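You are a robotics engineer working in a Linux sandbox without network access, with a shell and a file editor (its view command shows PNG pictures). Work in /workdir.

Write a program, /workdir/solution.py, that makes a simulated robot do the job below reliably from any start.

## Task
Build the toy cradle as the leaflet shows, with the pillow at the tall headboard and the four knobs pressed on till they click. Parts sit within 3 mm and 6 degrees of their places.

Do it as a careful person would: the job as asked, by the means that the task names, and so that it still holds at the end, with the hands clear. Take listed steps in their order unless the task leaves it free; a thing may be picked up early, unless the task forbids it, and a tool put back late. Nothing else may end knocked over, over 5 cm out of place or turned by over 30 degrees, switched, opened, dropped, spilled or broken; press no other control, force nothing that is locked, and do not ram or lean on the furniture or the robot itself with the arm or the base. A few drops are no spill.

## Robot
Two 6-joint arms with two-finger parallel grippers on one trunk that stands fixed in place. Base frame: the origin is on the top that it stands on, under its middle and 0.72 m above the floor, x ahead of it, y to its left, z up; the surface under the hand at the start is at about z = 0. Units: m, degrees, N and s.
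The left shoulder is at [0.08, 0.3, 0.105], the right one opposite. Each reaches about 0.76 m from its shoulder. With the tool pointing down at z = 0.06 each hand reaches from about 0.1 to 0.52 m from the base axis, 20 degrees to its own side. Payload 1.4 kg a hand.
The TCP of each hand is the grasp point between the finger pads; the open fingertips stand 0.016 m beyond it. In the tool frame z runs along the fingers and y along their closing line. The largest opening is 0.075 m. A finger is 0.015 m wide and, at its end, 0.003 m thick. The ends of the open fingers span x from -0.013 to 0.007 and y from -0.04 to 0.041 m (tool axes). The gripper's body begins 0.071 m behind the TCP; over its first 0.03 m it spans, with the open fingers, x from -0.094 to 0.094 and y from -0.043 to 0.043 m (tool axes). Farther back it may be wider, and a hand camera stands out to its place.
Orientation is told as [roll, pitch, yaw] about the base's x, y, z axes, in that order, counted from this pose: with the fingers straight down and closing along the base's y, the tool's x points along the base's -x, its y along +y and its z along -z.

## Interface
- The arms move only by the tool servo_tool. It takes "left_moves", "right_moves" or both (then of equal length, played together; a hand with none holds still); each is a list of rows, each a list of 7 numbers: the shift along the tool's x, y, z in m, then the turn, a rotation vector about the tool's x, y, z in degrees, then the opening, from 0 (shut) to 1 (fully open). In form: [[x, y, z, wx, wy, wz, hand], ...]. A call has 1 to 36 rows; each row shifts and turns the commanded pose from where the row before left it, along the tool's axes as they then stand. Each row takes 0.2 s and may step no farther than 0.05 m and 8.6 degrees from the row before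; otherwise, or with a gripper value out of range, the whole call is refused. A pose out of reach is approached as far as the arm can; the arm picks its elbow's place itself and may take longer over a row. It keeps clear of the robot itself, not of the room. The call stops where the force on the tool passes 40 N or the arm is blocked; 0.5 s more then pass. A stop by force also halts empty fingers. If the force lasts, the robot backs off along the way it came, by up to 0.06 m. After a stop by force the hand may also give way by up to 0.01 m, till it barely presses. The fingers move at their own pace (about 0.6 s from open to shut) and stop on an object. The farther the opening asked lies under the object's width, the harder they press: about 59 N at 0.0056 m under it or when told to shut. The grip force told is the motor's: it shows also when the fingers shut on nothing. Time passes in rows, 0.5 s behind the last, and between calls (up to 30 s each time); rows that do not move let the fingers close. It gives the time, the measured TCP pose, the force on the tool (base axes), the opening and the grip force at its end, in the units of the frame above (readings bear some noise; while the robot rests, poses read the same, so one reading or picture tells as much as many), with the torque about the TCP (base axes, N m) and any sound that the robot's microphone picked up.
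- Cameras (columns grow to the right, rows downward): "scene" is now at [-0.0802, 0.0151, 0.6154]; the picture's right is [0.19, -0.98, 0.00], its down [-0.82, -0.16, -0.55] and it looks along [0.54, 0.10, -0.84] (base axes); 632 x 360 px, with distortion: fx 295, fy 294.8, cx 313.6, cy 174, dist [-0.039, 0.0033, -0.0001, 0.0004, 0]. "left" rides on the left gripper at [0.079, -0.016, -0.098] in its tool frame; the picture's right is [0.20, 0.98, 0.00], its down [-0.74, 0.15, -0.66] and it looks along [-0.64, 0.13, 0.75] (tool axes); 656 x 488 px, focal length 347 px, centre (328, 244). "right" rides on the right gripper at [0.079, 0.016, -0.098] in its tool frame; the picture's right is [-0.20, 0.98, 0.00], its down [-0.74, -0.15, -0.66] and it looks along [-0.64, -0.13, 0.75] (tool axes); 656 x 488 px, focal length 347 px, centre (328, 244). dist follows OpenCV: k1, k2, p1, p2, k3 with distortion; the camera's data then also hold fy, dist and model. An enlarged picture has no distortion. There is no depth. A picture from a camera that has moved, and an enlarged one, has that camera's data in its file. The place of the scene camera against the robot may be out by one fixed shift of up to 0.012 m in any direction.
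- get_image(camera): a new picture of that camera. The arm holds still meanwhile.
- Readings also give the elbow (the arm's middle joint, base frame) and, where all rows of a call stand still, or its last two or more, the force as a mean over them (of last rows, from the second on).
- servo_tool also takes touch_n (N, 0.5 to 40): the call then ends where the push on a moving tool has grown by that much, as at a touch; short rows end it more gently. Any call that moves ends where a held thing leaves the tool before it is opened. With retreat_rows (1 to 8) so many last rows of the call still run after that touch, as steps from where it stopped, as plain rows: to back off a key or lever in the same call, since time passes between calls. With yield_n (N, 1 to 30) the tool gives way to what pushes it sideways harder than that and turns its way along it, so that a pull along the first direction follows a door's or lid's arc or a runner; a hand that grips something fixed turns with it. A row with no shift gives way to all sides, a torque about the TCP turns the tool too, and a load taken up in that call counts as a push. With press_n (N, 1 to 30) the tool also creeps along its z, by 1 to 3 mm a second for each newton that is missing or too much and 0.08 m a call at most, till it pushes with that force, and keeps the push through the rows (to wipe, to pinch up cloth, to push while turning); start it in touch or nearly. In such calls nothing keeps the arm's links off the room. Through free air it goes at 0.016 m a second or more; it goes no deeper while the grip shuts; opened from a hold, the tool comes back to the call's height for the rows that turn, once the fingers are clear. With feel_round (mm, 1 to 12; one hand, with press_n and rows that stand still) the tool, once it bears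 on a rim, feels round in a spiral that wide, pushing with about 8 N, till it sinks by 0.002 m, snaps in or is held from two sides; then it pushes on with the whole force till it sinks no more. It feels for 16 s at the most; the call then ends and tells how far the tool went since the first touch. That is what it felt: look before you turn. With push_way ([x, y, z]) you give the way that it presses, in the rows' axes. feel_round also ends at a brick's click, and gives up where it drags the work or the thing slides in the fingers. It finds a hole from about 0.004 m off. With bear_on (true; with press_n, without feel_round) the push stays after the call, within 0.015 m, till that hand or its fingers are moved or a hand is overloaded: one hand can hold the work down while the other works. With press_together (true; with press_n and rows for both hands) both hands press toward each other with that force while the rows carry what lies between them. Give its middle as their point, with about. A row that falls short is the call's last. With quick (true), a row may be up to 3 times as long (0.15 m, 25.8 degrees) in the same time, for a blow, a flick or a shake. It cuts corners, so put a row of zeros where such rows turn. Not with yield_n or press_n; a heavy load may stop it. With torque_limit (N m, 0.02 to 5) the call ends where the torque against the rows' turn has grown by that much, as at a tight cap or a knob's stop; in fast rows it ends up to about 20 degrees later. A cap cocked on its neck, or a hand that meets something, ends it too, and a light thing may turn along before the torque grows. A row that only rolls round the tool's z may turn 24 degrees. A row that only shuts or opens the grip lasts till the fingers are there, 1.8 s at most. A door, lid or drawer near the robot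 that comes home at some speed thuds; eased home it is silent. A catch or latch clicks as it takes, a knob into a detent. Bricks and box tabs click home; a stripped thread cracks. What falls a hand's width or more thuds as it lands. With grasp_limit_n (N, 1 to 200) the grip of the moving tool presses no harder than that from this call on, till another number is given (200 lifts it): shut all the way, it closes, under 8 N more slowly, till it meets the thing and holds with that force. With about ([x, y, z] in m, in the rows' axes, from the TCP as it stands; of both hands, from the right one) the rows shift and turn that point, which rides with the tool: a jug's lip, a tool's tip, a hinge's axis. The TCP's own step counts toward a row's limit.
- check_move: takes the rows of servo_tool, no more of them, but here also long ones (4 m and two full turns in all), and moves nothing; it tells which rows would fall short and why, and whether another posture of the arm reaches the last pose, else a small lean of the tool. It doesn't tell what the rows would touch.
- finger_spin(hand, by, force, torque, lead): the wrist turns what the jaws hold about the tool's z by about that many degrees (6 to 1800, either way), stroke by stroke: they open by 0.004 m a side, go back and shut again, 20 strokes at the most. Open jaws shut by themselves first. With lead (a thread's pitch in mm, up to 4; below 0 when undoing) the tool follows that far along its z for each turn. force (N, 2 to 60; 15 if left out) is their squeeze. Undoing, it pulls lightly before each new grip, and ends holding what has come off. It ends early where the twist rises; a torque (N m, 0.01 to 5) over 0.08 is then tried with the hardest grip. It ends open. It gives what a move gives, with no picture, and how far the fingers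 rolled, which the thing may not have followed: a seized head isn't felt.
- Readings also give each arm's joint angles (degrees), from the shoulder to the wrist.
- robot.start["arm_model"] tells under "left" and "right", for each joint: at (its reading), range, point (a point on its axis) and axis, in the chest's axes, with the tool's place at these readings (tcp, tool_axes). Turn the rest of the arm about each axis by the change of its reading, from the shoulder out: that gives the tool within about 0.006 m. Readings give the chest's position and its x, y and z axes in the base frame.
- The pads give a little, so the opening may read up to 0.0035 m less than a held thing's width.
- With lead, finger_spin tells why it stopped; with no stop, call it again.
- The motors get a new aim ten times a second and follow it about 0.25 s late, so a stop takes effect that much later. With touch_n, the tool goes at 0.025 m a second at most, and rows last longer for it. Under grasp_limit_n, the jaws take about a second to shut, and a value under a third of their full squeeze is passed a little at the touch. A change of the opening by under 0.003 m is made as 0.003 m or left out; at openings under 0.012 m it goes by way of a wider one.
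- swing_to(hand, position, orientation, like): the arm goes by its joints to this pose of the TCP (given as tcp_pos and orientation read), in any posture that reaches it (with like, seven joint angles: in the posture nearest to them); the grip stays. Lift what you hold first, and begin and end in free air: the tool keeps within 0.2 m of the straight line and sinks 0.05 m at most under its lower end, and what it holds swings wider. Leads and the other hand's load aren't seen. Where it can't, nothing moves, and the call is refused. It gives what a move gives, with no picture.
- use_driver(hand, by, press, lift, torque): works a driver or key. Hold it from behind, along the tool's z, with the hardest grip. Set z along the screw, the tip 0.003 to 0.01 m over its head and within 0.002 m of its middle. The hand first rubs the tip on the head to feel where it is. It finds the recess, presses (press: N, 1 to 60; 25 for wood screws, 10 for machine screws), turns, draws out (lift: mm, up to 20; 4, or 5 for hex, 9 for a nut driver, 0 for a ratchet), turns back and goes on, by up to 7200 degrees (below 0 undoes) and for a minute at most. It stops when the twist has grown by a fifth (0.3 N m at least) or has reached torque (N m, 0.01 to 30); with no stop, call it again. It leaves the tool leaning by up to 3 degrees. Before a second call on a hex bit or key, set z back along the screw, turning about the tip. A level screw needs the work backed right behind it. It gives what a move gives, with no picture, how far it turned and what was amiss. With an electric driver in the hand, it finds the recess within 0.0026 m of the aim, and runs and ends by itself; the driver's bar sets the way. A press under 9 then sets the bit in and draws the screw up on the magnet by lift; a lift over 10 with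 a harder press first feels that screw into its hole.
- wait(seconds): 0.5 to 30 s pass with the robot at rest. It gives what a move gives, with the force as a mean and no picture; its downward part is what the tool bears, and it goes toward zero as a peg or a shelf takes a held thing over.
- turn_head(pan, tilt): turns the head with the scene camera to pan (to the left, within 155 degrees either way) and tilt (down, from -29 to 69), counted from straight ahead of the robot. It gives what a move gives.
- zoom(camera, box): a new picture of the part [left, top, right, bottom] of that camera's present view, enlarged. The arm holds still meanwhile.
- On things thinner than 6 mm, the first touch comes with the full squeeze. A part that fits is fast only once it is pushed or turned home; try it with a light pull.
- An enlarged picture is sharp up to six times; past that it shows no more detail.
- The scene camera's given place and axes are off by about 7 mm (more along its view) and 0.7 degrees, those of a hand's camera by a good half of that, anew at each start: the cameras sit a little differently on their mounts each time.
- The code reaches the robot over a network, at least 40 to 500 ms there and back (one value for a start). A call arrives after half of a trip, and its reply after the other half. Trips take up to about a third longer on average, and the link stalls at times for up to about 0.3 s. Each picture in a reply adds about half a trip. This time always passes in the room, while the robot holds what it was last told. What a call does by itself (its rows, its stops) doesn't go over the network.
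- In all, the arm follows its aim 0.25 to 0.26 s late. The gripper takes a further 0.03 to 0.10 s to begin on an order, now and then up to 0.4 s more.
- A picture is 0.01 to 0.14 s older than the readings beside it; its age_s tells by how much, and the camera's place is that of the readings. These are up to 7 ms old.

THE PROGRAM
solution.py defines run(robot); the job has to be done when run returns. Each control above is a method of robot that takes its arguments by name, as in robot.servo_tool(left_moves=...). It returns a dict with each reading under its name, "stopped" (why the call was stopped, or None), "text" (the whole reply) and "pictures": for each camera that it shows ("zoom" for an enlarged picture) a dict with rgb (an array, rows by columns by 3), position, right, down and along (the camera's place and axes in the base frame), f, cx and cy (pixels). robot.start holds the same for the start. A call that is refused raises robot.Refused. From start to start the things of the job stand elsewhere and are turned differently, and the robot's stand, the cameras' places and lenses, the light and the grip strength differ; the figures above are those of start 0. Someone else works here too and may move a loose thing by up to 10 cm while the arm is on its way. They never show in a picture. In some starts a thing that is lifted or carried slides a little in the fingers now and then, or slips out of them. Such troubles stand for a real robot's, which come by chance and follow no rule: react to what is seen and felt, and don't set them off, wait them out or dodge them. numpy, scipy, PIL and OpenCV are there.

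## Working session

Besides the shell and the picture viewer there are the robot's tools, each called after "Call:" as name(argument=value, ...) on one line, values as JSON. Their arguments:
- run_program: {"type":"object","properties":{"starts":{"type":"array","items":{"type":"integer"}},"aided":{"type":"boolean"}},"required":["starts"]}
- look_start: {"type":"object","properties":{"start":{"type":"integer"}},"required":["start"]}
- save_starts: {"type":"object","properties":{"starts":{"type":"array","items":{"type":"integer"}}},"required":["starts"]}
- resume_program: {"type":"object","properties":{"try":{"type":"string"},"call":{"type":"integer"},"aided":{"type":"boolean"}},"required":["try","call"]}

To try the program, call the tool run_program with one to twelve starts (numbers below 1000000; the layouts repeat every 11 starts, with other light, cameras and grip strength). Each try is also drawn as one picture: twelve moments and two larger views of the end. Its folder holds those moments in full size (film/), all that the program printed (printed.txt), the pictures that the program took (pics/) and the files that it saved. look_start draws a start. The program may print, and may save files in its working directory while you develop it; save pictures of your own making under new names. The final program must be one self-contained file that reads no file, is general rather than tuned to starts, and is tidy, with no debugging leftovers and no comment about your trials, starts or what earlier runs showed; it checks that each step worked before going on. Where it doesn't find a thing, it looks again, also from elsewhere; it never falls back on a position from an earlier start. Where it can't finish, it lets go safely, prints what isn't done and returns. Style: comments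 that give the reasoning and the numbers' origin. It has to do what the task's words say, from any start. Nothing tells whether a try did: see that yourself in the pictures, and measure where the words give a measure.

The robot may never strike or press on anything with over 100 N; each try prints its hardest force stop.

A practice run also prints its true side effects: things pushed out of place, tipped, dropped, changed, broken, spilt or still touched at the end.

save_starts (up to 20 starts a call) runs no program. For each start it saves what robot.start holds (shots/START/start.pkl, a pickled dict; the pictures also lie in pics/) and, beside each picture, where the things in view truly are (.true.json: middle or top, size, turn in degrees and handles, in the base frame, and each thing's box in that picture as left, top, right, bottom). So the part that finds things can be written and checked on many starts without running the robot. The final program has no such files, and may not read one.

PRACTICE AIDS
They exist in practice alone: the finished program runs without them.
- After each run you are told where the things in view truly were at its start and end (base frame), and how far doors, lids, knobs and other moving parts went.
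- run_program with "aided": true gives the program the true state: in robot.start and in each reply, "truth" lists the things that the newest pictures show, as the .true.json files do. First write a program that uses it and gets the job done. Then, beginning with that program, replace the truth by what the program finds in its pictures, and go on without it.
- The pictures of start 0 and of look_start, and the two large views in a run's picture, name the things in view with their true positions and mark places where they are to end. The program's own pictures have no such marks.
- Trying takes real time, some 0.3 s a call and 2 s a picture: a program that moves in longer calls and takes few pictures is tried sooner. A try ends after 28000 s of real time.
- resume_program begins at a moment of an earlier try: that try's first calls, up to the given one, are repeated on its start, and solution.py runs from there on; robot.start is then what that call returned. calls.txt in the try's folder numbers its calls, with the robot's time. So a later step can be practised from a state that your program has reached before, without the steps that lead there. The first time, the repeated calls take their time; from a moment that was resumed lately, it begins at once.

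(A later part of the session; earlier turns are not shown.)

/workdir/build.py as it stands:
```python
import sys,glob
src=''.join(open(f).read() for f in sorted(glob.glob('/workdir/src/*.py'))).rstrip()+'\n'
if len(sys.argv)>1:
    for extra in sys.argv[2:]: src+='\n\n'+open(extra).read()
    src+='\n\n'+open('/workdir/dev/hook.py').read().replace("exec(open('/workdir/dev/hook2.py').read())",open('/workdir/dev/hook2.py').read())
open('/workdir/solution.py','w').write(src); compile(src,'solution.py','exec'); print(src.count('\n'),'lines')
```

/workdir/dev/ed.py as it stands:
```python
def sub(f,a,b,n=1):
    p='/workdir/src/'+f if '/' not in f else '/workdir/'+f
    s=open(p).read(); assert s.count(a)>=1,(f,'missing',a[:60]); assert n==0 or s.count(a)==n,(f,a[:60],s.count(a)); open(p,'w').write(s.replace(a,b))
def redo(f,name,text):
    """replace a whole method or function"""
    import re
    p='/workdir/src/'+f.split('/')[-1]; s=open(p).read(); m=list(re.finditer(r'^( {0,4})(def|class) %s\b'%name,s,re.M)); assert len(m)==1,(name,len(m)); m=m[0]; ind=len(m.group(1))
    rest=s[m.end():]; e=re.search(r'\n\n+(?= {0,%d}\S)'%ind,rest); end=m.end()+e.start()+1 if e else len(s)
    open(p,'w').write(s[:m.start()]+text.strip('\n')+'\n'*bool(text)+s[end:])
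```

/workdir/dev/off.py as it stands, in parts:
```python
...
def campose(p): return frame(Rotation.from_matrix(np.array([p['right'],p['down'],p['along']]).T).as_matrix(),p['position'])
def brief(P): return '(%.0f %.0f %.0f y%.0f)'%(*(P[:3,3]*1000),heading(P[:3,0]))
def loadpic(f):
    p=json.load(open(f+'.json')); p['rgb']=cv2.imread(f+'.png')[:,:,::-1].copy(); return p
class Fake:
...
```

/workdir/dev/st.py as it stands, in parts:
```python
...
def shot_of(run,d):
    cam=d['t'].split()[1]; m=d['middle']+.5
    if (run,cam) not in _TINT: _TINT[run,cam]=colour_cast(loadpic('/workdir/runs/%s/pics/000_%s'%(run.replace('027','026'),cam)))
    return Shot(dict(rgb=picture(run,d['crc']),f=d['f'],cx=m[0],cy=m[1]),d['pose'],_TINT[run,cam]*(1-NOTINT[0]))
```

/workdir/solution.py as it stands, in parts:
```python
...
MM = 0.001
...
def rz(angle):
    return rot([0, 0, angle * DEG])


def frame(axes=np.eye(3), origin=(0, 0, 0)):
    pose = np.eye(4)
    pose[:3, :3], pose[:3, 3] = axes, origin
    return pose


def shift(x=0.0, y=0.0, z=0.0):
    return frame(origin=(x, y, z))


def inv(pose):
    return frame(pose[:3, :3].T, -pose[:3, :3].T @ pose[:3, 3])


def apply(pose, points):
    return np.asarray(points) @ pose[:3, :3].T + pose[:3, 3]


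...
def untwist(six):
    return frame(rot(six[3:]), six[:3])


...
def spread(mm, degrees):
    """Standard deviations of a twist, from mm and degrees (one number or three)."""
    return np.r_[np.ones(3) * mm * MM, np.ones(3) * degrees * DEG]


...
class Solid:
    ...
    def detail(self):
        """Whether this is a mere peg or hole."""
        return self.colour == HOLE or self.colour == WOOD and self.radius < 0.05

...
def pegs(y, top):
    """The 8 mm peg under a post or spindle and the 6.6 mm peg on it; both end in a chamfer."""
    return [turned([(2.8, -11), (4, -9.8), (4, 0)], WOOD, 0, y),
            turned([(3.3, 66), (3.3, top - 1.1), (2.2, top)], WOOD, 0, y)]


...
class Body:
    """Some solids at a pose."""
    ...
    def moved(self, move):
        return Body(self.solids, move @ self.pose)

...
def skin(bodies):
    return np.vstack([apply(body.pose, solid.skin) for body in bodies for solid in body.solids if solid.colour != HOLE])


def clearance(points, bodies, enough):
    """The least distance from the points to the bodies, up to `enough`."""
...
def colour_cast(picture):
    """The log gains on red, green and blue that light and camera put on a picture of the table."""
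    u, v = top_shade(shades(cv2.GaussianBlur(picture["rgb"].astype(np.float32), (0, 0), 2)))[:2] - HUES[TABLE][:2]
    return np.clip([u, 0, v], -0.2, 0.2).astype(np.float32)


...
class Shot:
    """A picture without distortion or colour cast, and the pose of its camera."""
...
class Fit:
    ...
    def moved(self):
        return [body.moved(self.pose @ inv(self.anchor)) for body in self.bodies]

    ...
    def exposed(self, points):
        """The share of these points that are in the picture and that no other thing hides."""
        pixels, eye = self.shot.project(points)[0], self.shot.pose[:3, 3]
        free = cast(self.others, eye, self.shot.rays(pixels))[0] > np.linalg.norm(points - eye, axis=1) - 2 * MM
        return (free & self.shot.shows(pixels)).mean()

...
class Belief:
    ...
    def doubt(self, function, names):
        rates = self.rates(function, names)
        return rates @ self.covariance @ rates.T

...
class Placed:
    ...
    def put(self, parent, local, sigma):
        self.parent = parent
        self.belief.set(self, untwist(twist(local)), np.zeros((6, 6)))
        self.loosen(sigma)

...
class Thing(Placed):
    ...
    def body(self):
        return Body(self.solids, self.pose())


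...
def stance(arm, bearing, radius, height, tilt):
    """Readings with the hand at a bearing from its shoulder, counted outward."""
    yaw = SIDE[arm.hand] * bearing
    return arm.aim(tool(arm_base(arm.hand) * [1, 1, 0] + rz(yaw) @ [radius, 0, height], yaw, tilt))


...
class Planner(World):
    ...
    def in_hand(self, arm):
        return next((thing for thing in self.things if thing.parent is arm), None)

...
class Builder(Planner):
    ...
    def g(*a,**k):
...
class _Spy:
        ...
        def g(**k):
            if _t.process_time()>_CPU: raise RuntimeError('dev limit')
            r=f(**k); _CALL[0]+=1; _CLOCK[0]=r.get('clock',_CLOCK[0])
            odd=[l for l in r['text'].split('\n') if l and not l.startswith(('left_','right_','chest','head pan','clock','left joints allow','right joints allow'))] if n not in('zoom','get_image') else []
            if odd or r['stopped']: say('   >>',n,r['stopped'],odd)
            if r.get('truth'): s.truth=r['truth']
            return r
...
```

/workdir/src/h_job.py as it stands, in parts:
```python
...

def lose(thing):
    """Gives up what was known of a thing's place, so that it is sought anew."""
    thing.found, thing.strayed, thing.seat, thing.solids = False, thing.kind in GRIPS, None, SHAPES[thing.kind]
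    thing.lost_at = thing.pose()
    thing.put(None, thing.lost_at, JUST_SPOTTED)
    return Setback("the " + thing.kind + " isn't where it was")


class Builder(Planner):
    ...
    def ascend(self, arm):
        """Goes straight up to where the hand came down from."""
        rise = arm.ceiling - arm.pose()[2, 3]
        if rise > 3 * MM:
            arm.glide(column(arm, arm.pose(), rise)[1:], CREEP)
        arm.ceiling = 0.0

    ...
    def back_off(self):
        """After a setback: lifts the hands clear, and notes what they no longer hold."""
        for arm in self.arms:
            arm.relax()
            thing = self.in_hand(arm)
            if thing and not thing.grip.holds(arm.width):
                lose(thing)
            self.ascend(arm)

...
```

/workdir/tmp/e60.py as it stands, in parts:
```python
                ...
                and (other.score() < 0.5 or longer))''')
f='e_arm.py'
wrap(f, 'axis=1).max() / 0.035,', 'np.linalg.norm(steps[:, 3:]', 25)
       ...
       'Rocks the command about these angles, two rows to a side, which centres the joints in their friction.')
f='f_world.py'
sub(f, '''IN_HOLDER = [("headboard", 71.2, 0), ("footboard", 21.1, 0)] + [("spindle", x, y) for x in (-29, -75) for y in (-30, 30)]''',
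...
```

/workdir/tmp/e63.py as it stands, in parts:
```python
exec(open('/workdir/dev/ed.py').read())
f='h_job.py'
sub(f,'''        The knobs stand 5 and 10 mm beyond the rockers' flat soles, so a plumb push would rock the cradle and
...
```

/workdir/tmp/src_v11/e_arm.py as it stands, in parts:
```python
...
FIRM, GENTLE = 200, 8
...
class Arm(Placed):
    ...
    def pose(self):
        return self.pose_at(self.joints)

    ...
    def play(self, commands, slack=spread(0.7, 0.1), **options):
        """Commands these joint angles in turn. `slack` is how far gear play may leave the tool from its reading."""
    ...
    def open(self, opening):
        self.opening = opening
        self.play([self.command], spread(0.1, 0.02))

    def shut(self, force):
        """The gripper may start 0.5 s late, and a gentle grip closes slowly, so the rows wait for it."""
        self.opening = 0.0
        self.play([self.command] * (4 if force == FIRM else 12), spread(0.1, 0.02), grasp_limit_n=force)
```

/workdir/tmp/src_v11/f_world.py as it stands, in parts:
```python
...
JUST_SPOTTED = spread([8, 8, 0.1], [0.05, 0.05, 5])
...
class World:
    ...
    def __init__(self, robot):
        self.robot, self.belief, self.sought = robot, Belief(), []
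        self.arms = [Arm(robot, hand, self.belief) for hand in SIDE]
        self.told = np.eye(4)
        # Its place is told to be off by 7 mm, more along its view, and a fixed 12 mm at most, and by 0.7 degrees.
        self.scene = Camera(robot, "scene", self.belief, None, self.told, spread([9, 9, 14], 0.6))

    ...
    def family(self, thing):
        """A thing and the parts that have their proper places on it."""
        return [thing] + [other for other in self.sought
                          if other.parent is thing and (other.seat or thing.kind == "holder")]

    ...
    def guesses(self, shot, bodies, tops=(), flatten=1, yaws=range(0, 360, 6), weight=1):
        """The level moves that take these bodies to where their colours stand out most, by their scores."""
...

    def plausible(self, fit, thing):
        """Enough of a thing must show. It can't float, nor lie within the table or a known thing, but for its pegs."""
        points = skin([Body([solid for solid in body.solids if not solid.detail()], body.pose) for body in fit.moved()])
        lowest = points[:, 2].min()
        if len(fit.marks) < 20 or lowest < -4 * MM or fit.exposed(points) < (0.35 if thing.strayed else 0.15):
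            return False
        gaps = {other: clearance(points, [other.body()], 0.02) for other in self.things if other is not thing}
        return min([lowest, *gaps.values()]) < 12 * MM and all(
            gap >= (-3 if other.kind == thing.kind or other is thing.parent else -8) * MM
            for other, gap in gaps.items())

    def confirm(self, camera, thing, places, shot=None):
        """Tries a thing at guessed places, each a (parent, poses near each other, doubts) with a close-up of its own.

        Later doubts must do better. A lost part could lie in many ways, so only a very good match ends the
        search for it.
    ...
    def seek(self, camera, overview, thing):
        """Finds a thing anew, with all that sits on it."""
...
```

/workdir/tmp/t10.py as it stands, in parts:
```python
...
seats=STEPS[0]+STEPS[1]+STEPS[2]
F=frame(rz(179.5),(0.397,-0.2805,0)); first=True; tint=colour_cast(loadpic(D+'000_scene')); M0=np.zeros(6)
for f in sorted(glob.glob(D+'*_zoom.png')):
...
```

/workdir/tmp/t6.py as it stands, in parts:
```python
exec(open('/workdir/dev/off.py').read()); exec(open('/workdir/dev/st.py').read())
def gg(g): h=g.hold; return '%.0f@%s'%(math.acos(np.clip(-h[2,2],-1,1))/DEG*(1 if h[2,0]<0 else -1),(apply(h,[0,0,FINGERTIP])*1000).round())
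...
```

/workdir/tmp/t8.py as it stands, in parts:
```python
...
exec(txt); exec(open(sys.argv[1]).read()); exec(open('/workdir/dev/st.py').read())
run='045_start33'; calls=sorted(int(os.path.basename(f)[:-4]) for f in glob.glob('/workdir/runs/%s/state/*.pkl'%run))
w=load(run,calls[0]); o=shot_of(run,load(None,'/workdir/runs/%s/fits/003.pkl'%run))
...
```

```bash
cd /workdir && cat > tmp/e64.py <<'EOF'
exec(open('/workdir/dev/ed.py').read())
redo('f_world.py','plausible','''
    def plausible(self, fit, thing):
        """Enough of a thing must show. It can't float, nor lie within the table or a known thing, but for its pegs."""
        seen = skin([Body([solid for solid in body.solids if not solid.detail()], body.pose) for body in fit.moved()])
        if len(fit.marks) < 20 or fit.exposed(seen) < (0.35 if thing.strayed else 0.15):
            return False
        # Only its share of the fitted move is the thing's; the rest is the camera's error.
        share = self.belief.doubt(thing.pose, [thing]) @ np.linalg.solve(fit.prior, fit.twist)
        points = apply(thing.pose() @ untwist(share) @ inv(fit.pose), seen)
        lowest = points[:, 2].min()
        gaps = {other: clearance(points, [other.body()], 0.02) for other in self.things if other is not thing}
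        return lowest > -4 * MM and min([lowest, *gaps.values()]) < 12 * MM and all(
            gap >= (-3 if other.kind == thing.kind or other is thing.parent else -8) * MM
            for other, gap in gaps.items())
''')
sub('f_world.py','spread([9, 9, 14], 0.6)','spread([9, 9, 18], 0.6)')
redo('e_arm.py','shut','''
    def shut(self, force):
        """The gripper may start 0.5 s late, and a gentle grip closes slowly, so the rows wait for it.

        Foam that gives way can end the call as if it had left the tool; the closing then goes on.
        """
        self.opening, commands = 0.0, [self.command] * (4 if force == FIRM else 12)
        for _ in range(3):
            try:
                return self.play(commands, spread(0.1, 0.02), grasp_limit_n=force)
            except Setback as stop:
                if "left the tool" not in str(stop):
                    raise
''')
sub('h_job.py','''        """After a setback: lifts the hands clear, and notes what they no longer hold."""''','''        """After a setback: notes what the hands no longer hold, and lifts them clear."""''')
sub('h_job.py','''                lose(thing)
            self.ascend(arm)
''','''                lose(thing)
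            if not self.in_hand(arm) and not arm.opening and arm.width > 3 * MM:
                # Whatever is caught in the fingers is let go here, or it might later fall beyond the table's edge.
                arm.open(arm.width + 18 * MM)
            self.ascend(arm)
''')
EOF
python3 tmp/e64.py && python3 build.py && awk 'length>120' solution.py; python3 tmp/t6.py | head -1
cat > tmp/t12.py <<'EOF'
# the first search, on the saved starts, with the camera's told place put out along its view
exec(open('/workdir/dev/off.py').read()); exec(open('/workdir/dev/st.py').read())
for run in ('051_start53','045_start33'):
  D='/workdir/runs/%s/pics/'%run; p=loadpic(D+'011_zoom')
  for err in (-45,-20,0,15):
    w=Builder(Fake(0)); P=campose(p)@shift(z=err*MM); w.scene.put(None,P,spread([9,9,18],.6))
    for a in w.arms: a.joints=stance(a,100,.38,.2,20)
    o=Shot(p,P,colour_cast(loadpic(D+'000_scene'))); r=[]
    for t in w.sought[:4]:
        o.pose=w.scene.pose(); bodies=[m.body().moved(inv(t.pose())) for m in w.family(t)]
        if t.kind=='leaflet': r.append(w.seek(w.scene,o,t))
        else: r.append(w.confirm(w.scene,t,[(None,[g@frame(rz(k)) for k in (0,180)],[JUST_SPOTTED]) for g in w.guesses(o,bodies).values()],o))
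    print(run,err,r,[brief(t.pose()) for t in w.sought[:4]])
EOF
python3 tmp/t12.py
```

```text
2203 lines
True [386.04 197.6  123.23] 41.25836039157347 <__main__.Thing object at 0x7fc55b050d70> 0.30312371253967285
051_start53 -45 [True, True, True, True] ['(315 88 -0 y171)', '(515 751 0 y-0)', '(490 63 0 y0)', '(291 308 -0 y94)']
051_start53 -20 [True, True, True, True] ['(322 86 -0 y-9)', '(497 60 0 y1)', '(520 748 0 y0)', '(298 305 -0 y94)']
051_start53 0 [True, True, True, True] ['(328 83 -0 y-9)', '(503 57 0 y1)', '(526 743 0 y0)', '(304 302 -0 y94)']
051_start53 15 [True, True, True, True] ['(336 83 -0 y-9)', '(511 57 0 y1)', '(535 744 0 y0)', '(312 302 -0 y94)']
045_start33 -45 [True, True, True, True] ['(320 95 -0 y178)', '(487 111 0 y-6)', '(512 738 0 y-0)', '(264 313 -0 y77)']
045_start33 -20 [True, True, True, True] ['(332 93 -0 y178)', '(498 108 0 y-6)', '(525 736 0 y-0)', '(275 311 -0 y77)']
045_start33 0 [True, True, True, True] ['(336 92 -0 y-2)', '(502 107 0 y-6)', '(528 735 0 y-0)', '(279 310 -0 y77)']
045_start33 15 [True, True, True, True] ['(340 92 -0 y-2)', '(507 108 0 y-6)', '(533 735 0 y-0)', '(284 310 -0 y77)']
```

```bash
cd /workdir; ls; cat dev/inject.json; ls dev; wc -l solution.py
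```

```text
build.py
dev
lg
mont.py
pics
runs
shots
sm
solution.py
src
start0
tmp
{}
__pycache__
an1.py
an2.py
an3.py
an4.py
an5.py
an6.py
an7.py
dv.py
ed.py
hook.py
hook2.py
inject.json
inject.py
kin.py
mont.py
nudge.py
off.py
plot.py
refine.py
st.py
t1.py
t2.py
t3.py
t4.py
t5.py
t6.py
t7.py
t8.py
t9.py
t_all.py
t_cast.py
t_cast2.py
t_col.py
t_mat.py
t_mat2.py
t_mat3.py
t_plan.py
t_plan2.py
t_rel.py
t_seek.py
x_mat.py
x_shake.py
x_shots.py
x_stroke.py
x_survey.py
2203 solution.py
```

```bash
cd /workdir; python3 build.py; ls dev/resume.txt 2>&1; python3 -m py_compile solution.py && echo ok; cp -r src tmp/src_v12; cp solution.py tmp/solution_v12.py; md5sum solution.py
```

```text
2203 lines
ls: cannot access 'dev/resume.txt': No such file or directory
ok
9f480c7f000f71092a56ad1bf60a3e2f  solution.py
```

Call:
run_program(starts=[53])

```text
start 53: the program ran to its end; ended at 2005 s after 752 calls; force stops 0; side effects: none; picture: runs/052_start53/film.png
truly, at the start (base frame, m): cradle floor middle [0.334, 0.077, 0.018], turned 171.0 degrees; headboard middle [0.305, 0.368, 0.054], turned -86.0 degrees; footboard middle [0.308, 0.318, 0.053], turned -86.0 degrees; spindle middle [0.281, 0.266, 0.048], turned -86.0 degrees; spindle middle [0.341, 0.27, 0.048], turned -86.0 degrees; spindle middle [0.285, 0.22, 0.048], turned -86.0 degrees; spindle middle [0.344, 0.224, 0.048], turned -86.0 degrees; cradle mattress middle [0.602, -0.307, 0.013], turned -98.0 degrees; cradle rail middle [0.203, -0.214, 0.005], turned 72.0 degrees; cradle rail middle [0.368, -0.158, 0.005], turned -90.0 degrees; cradle knob middle [0.422, -0.211, 0.012], turned -32.0 degrees; cradle knob middle [0.513, -0.22, 0.012], turned 172.0 degrees; cradle knob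 middle [0.331, -0.364, 0.012], turned 137.0 degrees; cradle knob middle [0.399, -0.312, 0.012], turned 42.0 degrees; peg holder middle [0.309, 0.297, 0.008], turned -86.0 degrees; soother middle [0.438, 0.44, 0.015], turned -90.0 degrees
truly, at the end (base frame, m): cradle floor middle [0.333, 0.077, 0.018], turned 172.0 degrees; headboard middle [0.25, 0.089, 0.074], turned 171.0 degrees; footboard middle [0.417, 0.065, 0.073], turned 172.0 degrees; spindle middle [0.299, 0.036, 0.068], turned -128.0 degrees; spindle middle [0.368, 0.118, 0.068], turned -113.0 degrees; spindle middle [0.312, 0.126, 0.068], turned -98.0 degrees; spindle middle [0.355, 0.029, 0.068], turned -143.0 degrees; cradle mattress middle [0.332, 0.077, 0.049], turned -8.0 degrees; cradle rail middle [0.34, 0.121, 0.107], turned 172.0 degrees; cradle rail middle [0.327, 0.033, 0.107], turned -8.0 degrees; cradle knob middle [0.423, 0.11, 0.124], turned 6.0 degrees; cradle knob middle [0.244, 0.045, 0.124], turned -134.0 degrees; cradle knob middle [0.41, 0.021, 0.124], turned -170.0 degrees; cradle knob middle [0.257, 0.134, 0.124], turned 123.0 degrees; right doll leg middle [0.27, 0.505, 0.016], turned -90.0 degrees; left doll leg middle [0.346, 0.505, 0.016], turned -90.0 degrees
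The cradle is built.
```

View /workdir/runs/052_start53/film.png

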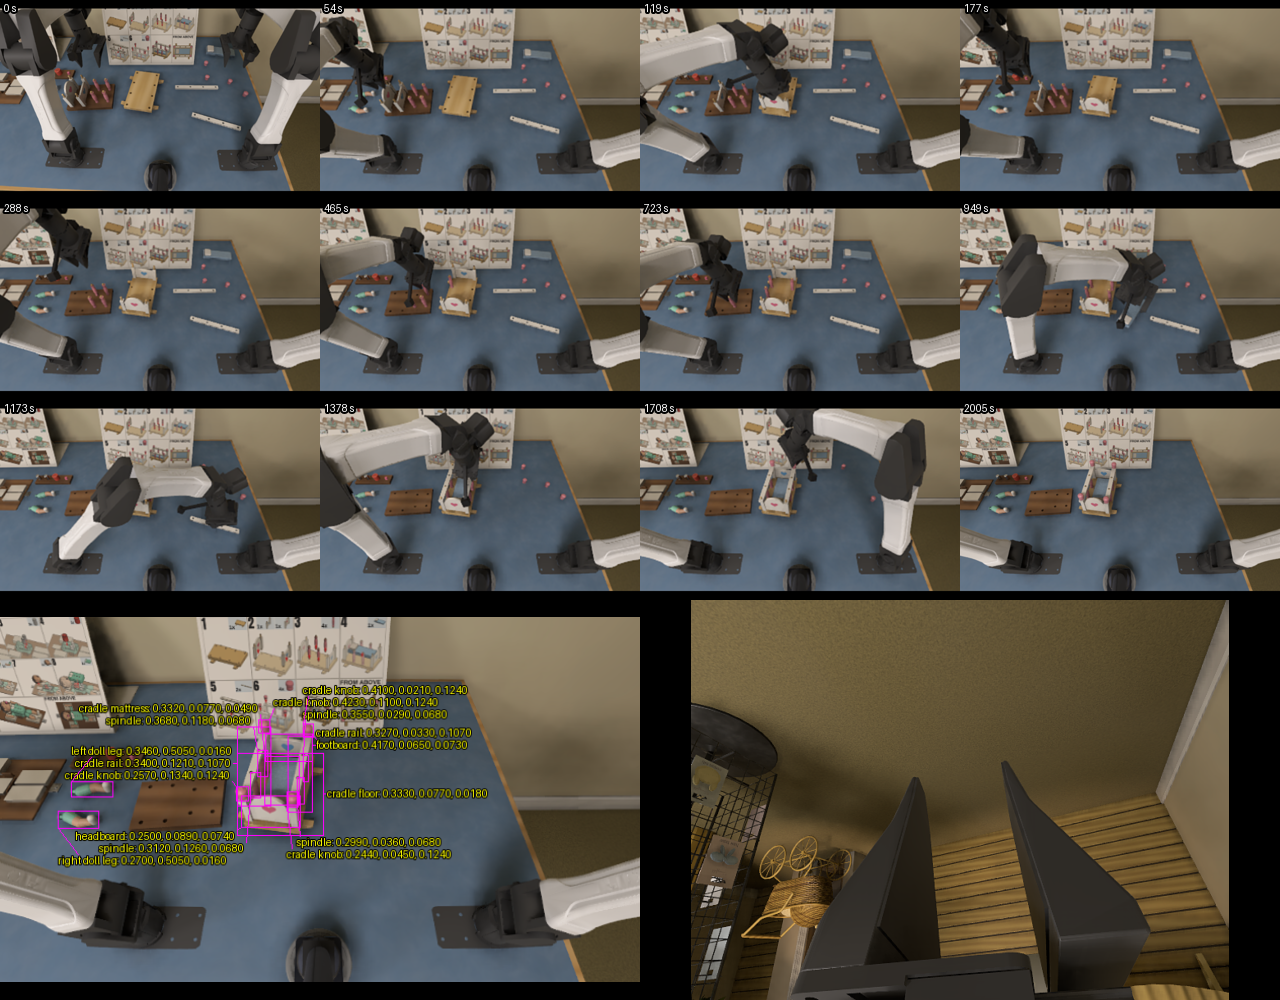

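```bash
cd /workdir; md5sum solution.py; cat runs/052_start53/printed.txt; ls runs | tail -5
```

```text
9f480c7f000f71092a56ad1bf60a3e2f  solution.py
The cradle is built.
051_start51
051_start52
051_start53
051_start54
052_start53
```

Call:
run_program(starts=[55,56,57,58,59])

```text
start 55: the program ran to its end; ended at 1621 s after 695 calls; force stops 0; side effects: none; picture: runs/053_start55/film.png
truly, at the start (base frame, m): cradle floor middle [0.342, 0.091, 0.018], turned -1.0 degrees; headboard middle [0.299, 0.378, 0.054], turned -103.0 degrees; footboard middle [0.288, 0.33, 0.053], turned -103.0 degrees; spindle middle [0.248, 0.287, 0.048], turned -103.0 degrees; spindle middle [0.306, 0.274, 0.048], turned -103.0 degrees; spindle middle [0.238, 0.243, 0.048], turned -103.0 degrees; spindle middle [0.296, 0.229, 0.048], turned -103.0 degrees; cradle mattress middle [0.378, -0.371, 0.013], turned -5.0 degrees; cradle rail middle [0.163, 0.007, 0.005], turned 52.0 degrees; cradle rail middle [0.197, -0.204, 0.005], turned 67.0 degrees; cradle knob middle [0.367, -0.189, 0.012], turned 168.0 degrees; cradle knob middle [0.314, -0.223, 0.012], turned -59.0 degrees; cradle knob middle [0.427, -0.188, 0.012], turned 143.0 degrees; cradle knob middle [0.322, -0.271, 0.012], turned -168.0 degrees; peg holder middle [0.283, 0.309, 0.008], turned -103.0 degrees; soother middle [0.438, 0.44, 0.015], turned -90.0 degrees
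truly, at the end (base frame, m): cradle floor middle [0.342, 0.091, 0.018], turned -1.0 degrees; headboard middle [0.258, 0.093, 0.074], turned 179.0 degrees; footboard middle [0.426, 0.089, 0.073], turned 179.0 degrees; spindle middle [0.315, 0.136, 0.068], turned 179.0 degrees; spindle middle [0.369, 0.045, 0.068], turned -166.0 degrees; spindle middle [0.313, 0.047, 0.068], turned 179.0 degrees; spindle middle [0.371, 0.135, 0.068], turned -121.0 degrees; cradle mattress middle [0.342, 0.092, 0.049], turned -1.0 degrees; cradle rail middle [0.341, 0.047, 0.107], turned -1.0 degrees; cradle rail middle [0.343, 0.136, 0.107], turned 179.0 degrees; cradle knob middle [0.427, 0.134, 0.124], turned -148.0 degrees; cradle knob middle [0.259, 0.138, 0.124], turned -15.0 degrees; cradle knob middle [0.425, 0.044, 0.124], turned 171.0 degrees; cradle knob middle [0.257, 0.048, 0.124], turned -109.0 degrees; right doll leg middle [0.27, 0.505, 0.016], turned -90.0 degrees; left doll leg middle [0.346, 0.505, 0.016], turned -90.0 degrees
The cradle is built.

start 56: the program ran to its end; ended at 1641 s after 722 calls; force stops 0; side effects: none; picture: runs/053_start56/film.png
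truly, at the start (base frame, m): cradle floor middle [0.273, -0.191, 0.018], turned 0.0 degrees; headboard middle [0.206, 0.078, 0.054], turned -122.0 degrees; footboard middle [0.179, 0.036, 0.053], turned -122.0 degrees; spindle middle [0.127, 0.01, 0.048], turned -122.0 degrees; spindle middle [0.177, -0.023, 0.048], turned -122.0 degrees; spindle middle [0.102, -0.029, 0.048], turned -122.0 degrees; spindle middle [0.152, -0.061, 0.048], turned -122.0 degrees; cradle mattress middle [0.59, -0.474, 0.013], turned -7.0 degrees; cradle rail middle [0.415, -0.138, 0.005], turned 97.0 degrees; cradle rail middle [0.262, -0.396, 0.005], turned 9.0 degrees; cradle knob middle [0.337, -0.343, 0.012], turned -24.0 degrees; cradle knob middle [0.391, -0.42, 0.012], turned 62.0 degrees; steel weight middle [0.388, 0.28, 0.025], turned -90.0 degrees; steel weight middle [0.388, 0.32, 0.025], turned -90.0 degrees; voice drum middle [0.388, 0.235, 0.025], turned -90.0 degrees; parts holder middle [0.388, 0.255, 0.006], turned -90.0 degrees
truly, at the end (base frame, m): cradle floor middle [0.273, -0.191, 0.018], turned 0.0 degrees; headboard middle [0.189, -0.191, 0.074], turned -180.0 degrees; footboard middle [0.356, -0.192, 0.073], turned 180.0 degrees; spindle middle [0.301, -0.236, 0.068], turned -180.0 degrees; spindle middle [0.301, -0.146, 0.068], turned -165.0 degrees; spindle middle [0.245, -0.236, 0.068], turned 135.0 degrees; spindle middle [0.245, -0.147, 0.068], turned -165.0 degrees; cradle mattress middle [0.271, -0.191, 0.049], turned 0.0 degrees; cradle rail middle [0.273, -0.146, 0.107], turned 0.0 degrees; cradle rail middle [0.273, -0.236, 0.107], turned 0.0 degrees; cradle knob middle [0.356, -0.147, 0.124], turned 17.0 degrees; cradle knob middle [0.189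, -0.146, 0.124], turned 134.0 degrees; cradle knob middle [0.189, -0.236, 0.124], turned 158.0 degrees; cradle knob middle [0.356, -0.237, 0.124], turned -37.0 degrees; doll head middle [0.228, 0.675, 0.03], turned -90.0 degrees; doll back middle [0.228, 0.775, 0.012], turned -90.0 degrees
The cradle is built.

start 57: the program ran to its end; ended at 1594 s after 682 calls; force stops 0; side effects: none; picture: runs/053_start57/film.png
truly, at the start (base frame, m): cradle floor middle [0.254, 0.09, 0.018], turned 168.0 degrees; headboard middle [0.35, 0.382, 0.054], turned -117.0 degrees; footboard middle [0.327, 0.337, 0.053], turned -117.0 degrees; spindle middle [0.278, 0.306, 0.048], turned -117.0 degrees; spindle middle [0.332, 0.279, 0.048], turned -117.0 degrees; spindle middle [0.257, 0.265, 0.048], turned -117.0 degrees; spindle middle [0.311, 0.238, 0.048], turned -117.0 degrees; cradle mattress middle [0.555, -0.224, 0.013], turned -161.0 degrees; cradle rail middle [0.168, -0.132, 0.005], turned -132.0 degrees; cradle rail middle [0.273, -0.125, 0.005], turned -90.0 degrees; cradle knob middle [0.377, -0.121, 0.012], turned 40.0 degrees; cradle knob middle [0.385, -0.165, 0.012], turned -118.0 degrees; cradle knob middle [0.325, -0.151, 0.012], turned -126.0 degrees; cradle knob middle [0.352, -0.238, 0.012], turned 15.0 degrees; peg holder middle [0.318, 0.318, 0.008], turned -117.0 degrees; soother middle [0.388, 0.49, 0.015], turned -90.0 degrees
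truly, at the end (base frame, m): cradle floor middle [0.254, 0.09, 0.018], turned 168.0 degrees; headboard middle [0.336, 0.073, 0.074], turned 168.0 degrees; footboard middle [0.172, 0.107, 0.073], turned 168.0 degrees; spindle middle [0.236, 0.14, 0.068], turned -161.0 degrees; spindle middle [0.291, 0.128, 0.068], turned -147.0 degrees; spindle middle [0.217, 0.051, 0.068], turned -117.0 degrees; spindle middle [0.272, 0.04, 0.068], turned -162.0 degrees; cradle mattress middle [0.254, 0.089, 0.049], turned 168.0 degrees; cradle rail middle [0.245, 0.046, 0.107], turned -12.0 degrees; cradle rail middle [0.263, 0.134, 0.107], turned -12.0 degrees; cradle knob middle [0.327, 0.029, 0.124], turned 60.0 degrees; cradle knob middle [0.163, 0.063, 0.124], turned -70.0 degrees; cradle knob middle [0.345, 0.117, 0.124], turned -106.0 degrees; cradle knob middle [0.181, 0.151, 0.124], turned 78.0 degrees; right doll leg middle [0.22, 0.555, 0.016], turned -90.0 degrees; left doll leg middle [0.296, 0.555, 0.016], turned -90.0 degrees
The cradle is built.

start 58: the program ran to its end; ended at 1729 s after 719 calls; force stops 0; side effects: none; picture: runs/053_start58/film.png
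truly, at the start (base frame, m): cradle floor middle [0.26, 0.126, 0.018], turned -165.0 degrees; headboard middle [0.315, 0.417, 0.054], turned -111.0 degrees; footboard middle [0.297, 0.371, 0.053], turned -111.0 degrees; spindle middle [0.251, 0.335, 0.048], turned -111.0 degrees; spindle middle [0.307, 0.313, 0.048], turned -111.0 degrees; spindle middle [0.235, 0.292, 0.048], turned -111.0 degrees; spindle middle [0.291, 0.27, 0.048], turned -111.0 degrees; cradle mattress middle [0.528, -0.276, 0.013], turned -57.0 degrees; cradle rail middle [0.191, -0.129, 0.005], turned -114.0 degrees; cradle rail middle [0.453, -0.087, 0.005], turned -116.0 degrees; cradle knob middle [0.337, -0.108, 0.012], turned 158.0 degrees; cradle knob middle [0.336, -0.224, 0.012], turned -38.0 degrees; cradle knob middle [0.365, -0.164, 0.012], turned -60.0 degrees; cradle knob middle [0.292, -0.276, 0.012], turned 29.0 degrees; peg holder middle [0.29, 0.351, 0.008], turned -111.0 degrees; soother middle [0.438, 0.49, 0.015], turned -90.0 degrees
truly, at the end (base frame, m): cradle floor middle [0.26, 0.126, 0.018], turned -165.0 degrees; headboard middle [0.179, 0.104, 0.074], turned -165.0 degrees; footboard middle [0.341, 0.148, 0.073], turned -165.0 degrees; spindle middle [0.221, 0.162, 0.068], turned 150.0 degrees; spindle middle [0.299, 0.09, 0.068], turned -165.0 degrees; spindle middle [0.245, 0.075, 0.068], turned -105.0 degrees; spindle middle [0.275, 0.177, 0.068], turned -135.0 degrees; cradle mattress middle [0.26, 0.126, 0.049], turned 15.0 degrees; cradle rail middle [0.248, 0.169, 0.107], turned 15.0 degrees; cradle rail middle [0.272, 0.083, 0.107], turned -165.0 degrees; cradle knob middle [0.329, 0.191, 0.124], turned -155.0 degrees; cradle knob middle [0.353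, 0.104, 0.124], turned -9.0 degrees; cradle knob middle [0.167, 0.148, 0.124], turned -15.0 degrees; cradle knob middle [0.191, 0.061, 0.124], turned 104.0 degrees; right doll leg middle [0.27, 0.555, 0.016], turned -90.0 degrees; left doll leg middle [0.346, 0.555, 0.016], turned -90.0 degrees
The cradle is built.

start 59: the program ran to its end; ended at 1651 s after 705 calls; force stops 0; side effects: none; picture: runs/053_start59/film.png
truly, at the start (base frame, m): cradle floor middle [0.361, 0.079, 0.018], turned 6.0 degrees; headboard middle [0.365, 0.357, 0.054], turned -111.0 degrees; footboard middle [0.348, 0.311, 0.053], turned -111.0 degrees; spindle middle [0.302, 0.275, 0.048], turned -111.0 degrees; spindle middle [0.358, 0.253, 0.048], turned -111.0 degrees; spindle middle [0.285, 0.232, 0.048], turned -111.0 degrees; spindle middle [0.341, 0.21, 0.048], turned -111.0 degrees; cradle mattress middle [0.507, -0.267, 0.013], turned -6.0 degrees; cradle rail middle [0.188, 0.197, 0.005], turned 86.0 degrees; cradle rail middle [0.2, -0.13, 0.005], turned -31.0 degrees; cradle knob middle [0.338, -0.135, 0.012], turned -52.0 degrees; cradle knob middle [0.319, -0.177, 0.012], turned 21.0 degrees; cradle knob middle [0.386, -0.255, 0.012], turned 111.0 degrees; cradle knob middle [0.242, -0.3, 0.012], turned 84.0 degrees; peg holder middle [0.34, 0.291, 0.008], turned -111.0 degrees; soother middle [0.388, 0.49, 0.015], turned -90.0 degrees
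truly, at the end (base frame, m): cradle floor middle [0.361, 0.079, 0.018], turned 6.0 degrees; headboard middle [0.278, 0.07, 0.074], turned -174.0 degrees; footboard middle [0.444, 0.089, 0.073], turned -174.0 degrees; spindle middle [0.384, 0.127, 0.068], turned -129.0 degrees; spindle middle [0.328, 0.121, 0.068], turned -144.0 degrees; spindle middle [0.338, 0.031, 0.068], turned -129.0 degrees; spindle middle [0.394, 0.037, 0.068], turned -144.0 degrees; cradle mattress middle [0.362, 0.08, 0.049], turned 6.0 degrees; cradle rail middle [0.366, 0.034, 0.107], turned -174.0 degrees; cradle rail middle [0.356, 0.124, 0.107], turned 6.0 degrees; cradle knob middle [0.439, 0.133, 0.124], turned -16.0 degrees; cradle knob middle [0.449, 0.044, 0.124], turned 42.0 degrees; cradle knob middle [0.273, 0.115, 0.124], turned 177.0 degrees; cradle knob middle [0.282, 0.025, 0.124], turned -179.0 degrees; right doll leg middle [0.22, 0.555, 0.016], turned -90.0 degrees; left doll leg middle [0.296, 0.555, 0.016], turned -90.0 degrees
The cradle is built.
```

```bash
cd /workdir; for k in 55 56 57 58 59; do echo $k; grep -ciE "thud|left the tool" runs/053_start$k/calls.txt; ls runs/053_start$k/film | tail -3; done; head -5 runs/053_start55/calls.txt
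```

```text
55
0
09_1179s.png
10_1457s.png
11_1621s.png
56
0
09_1171s.png
10_1374s.png
11_1641s.png
57
0
09_1110s.png
10_1301s.png
11_1594s.png
58
0
09_1256s.png
10_1553s.png
11_1729s.png
59
0
09_1187s.png
10_1469s.png
11_1651s.png
1 1.2 s turn_head
2 1.3 s get_image
3 1.5 s get_image
4 4.1 s servo_tool
5 4.2 s get_image
```

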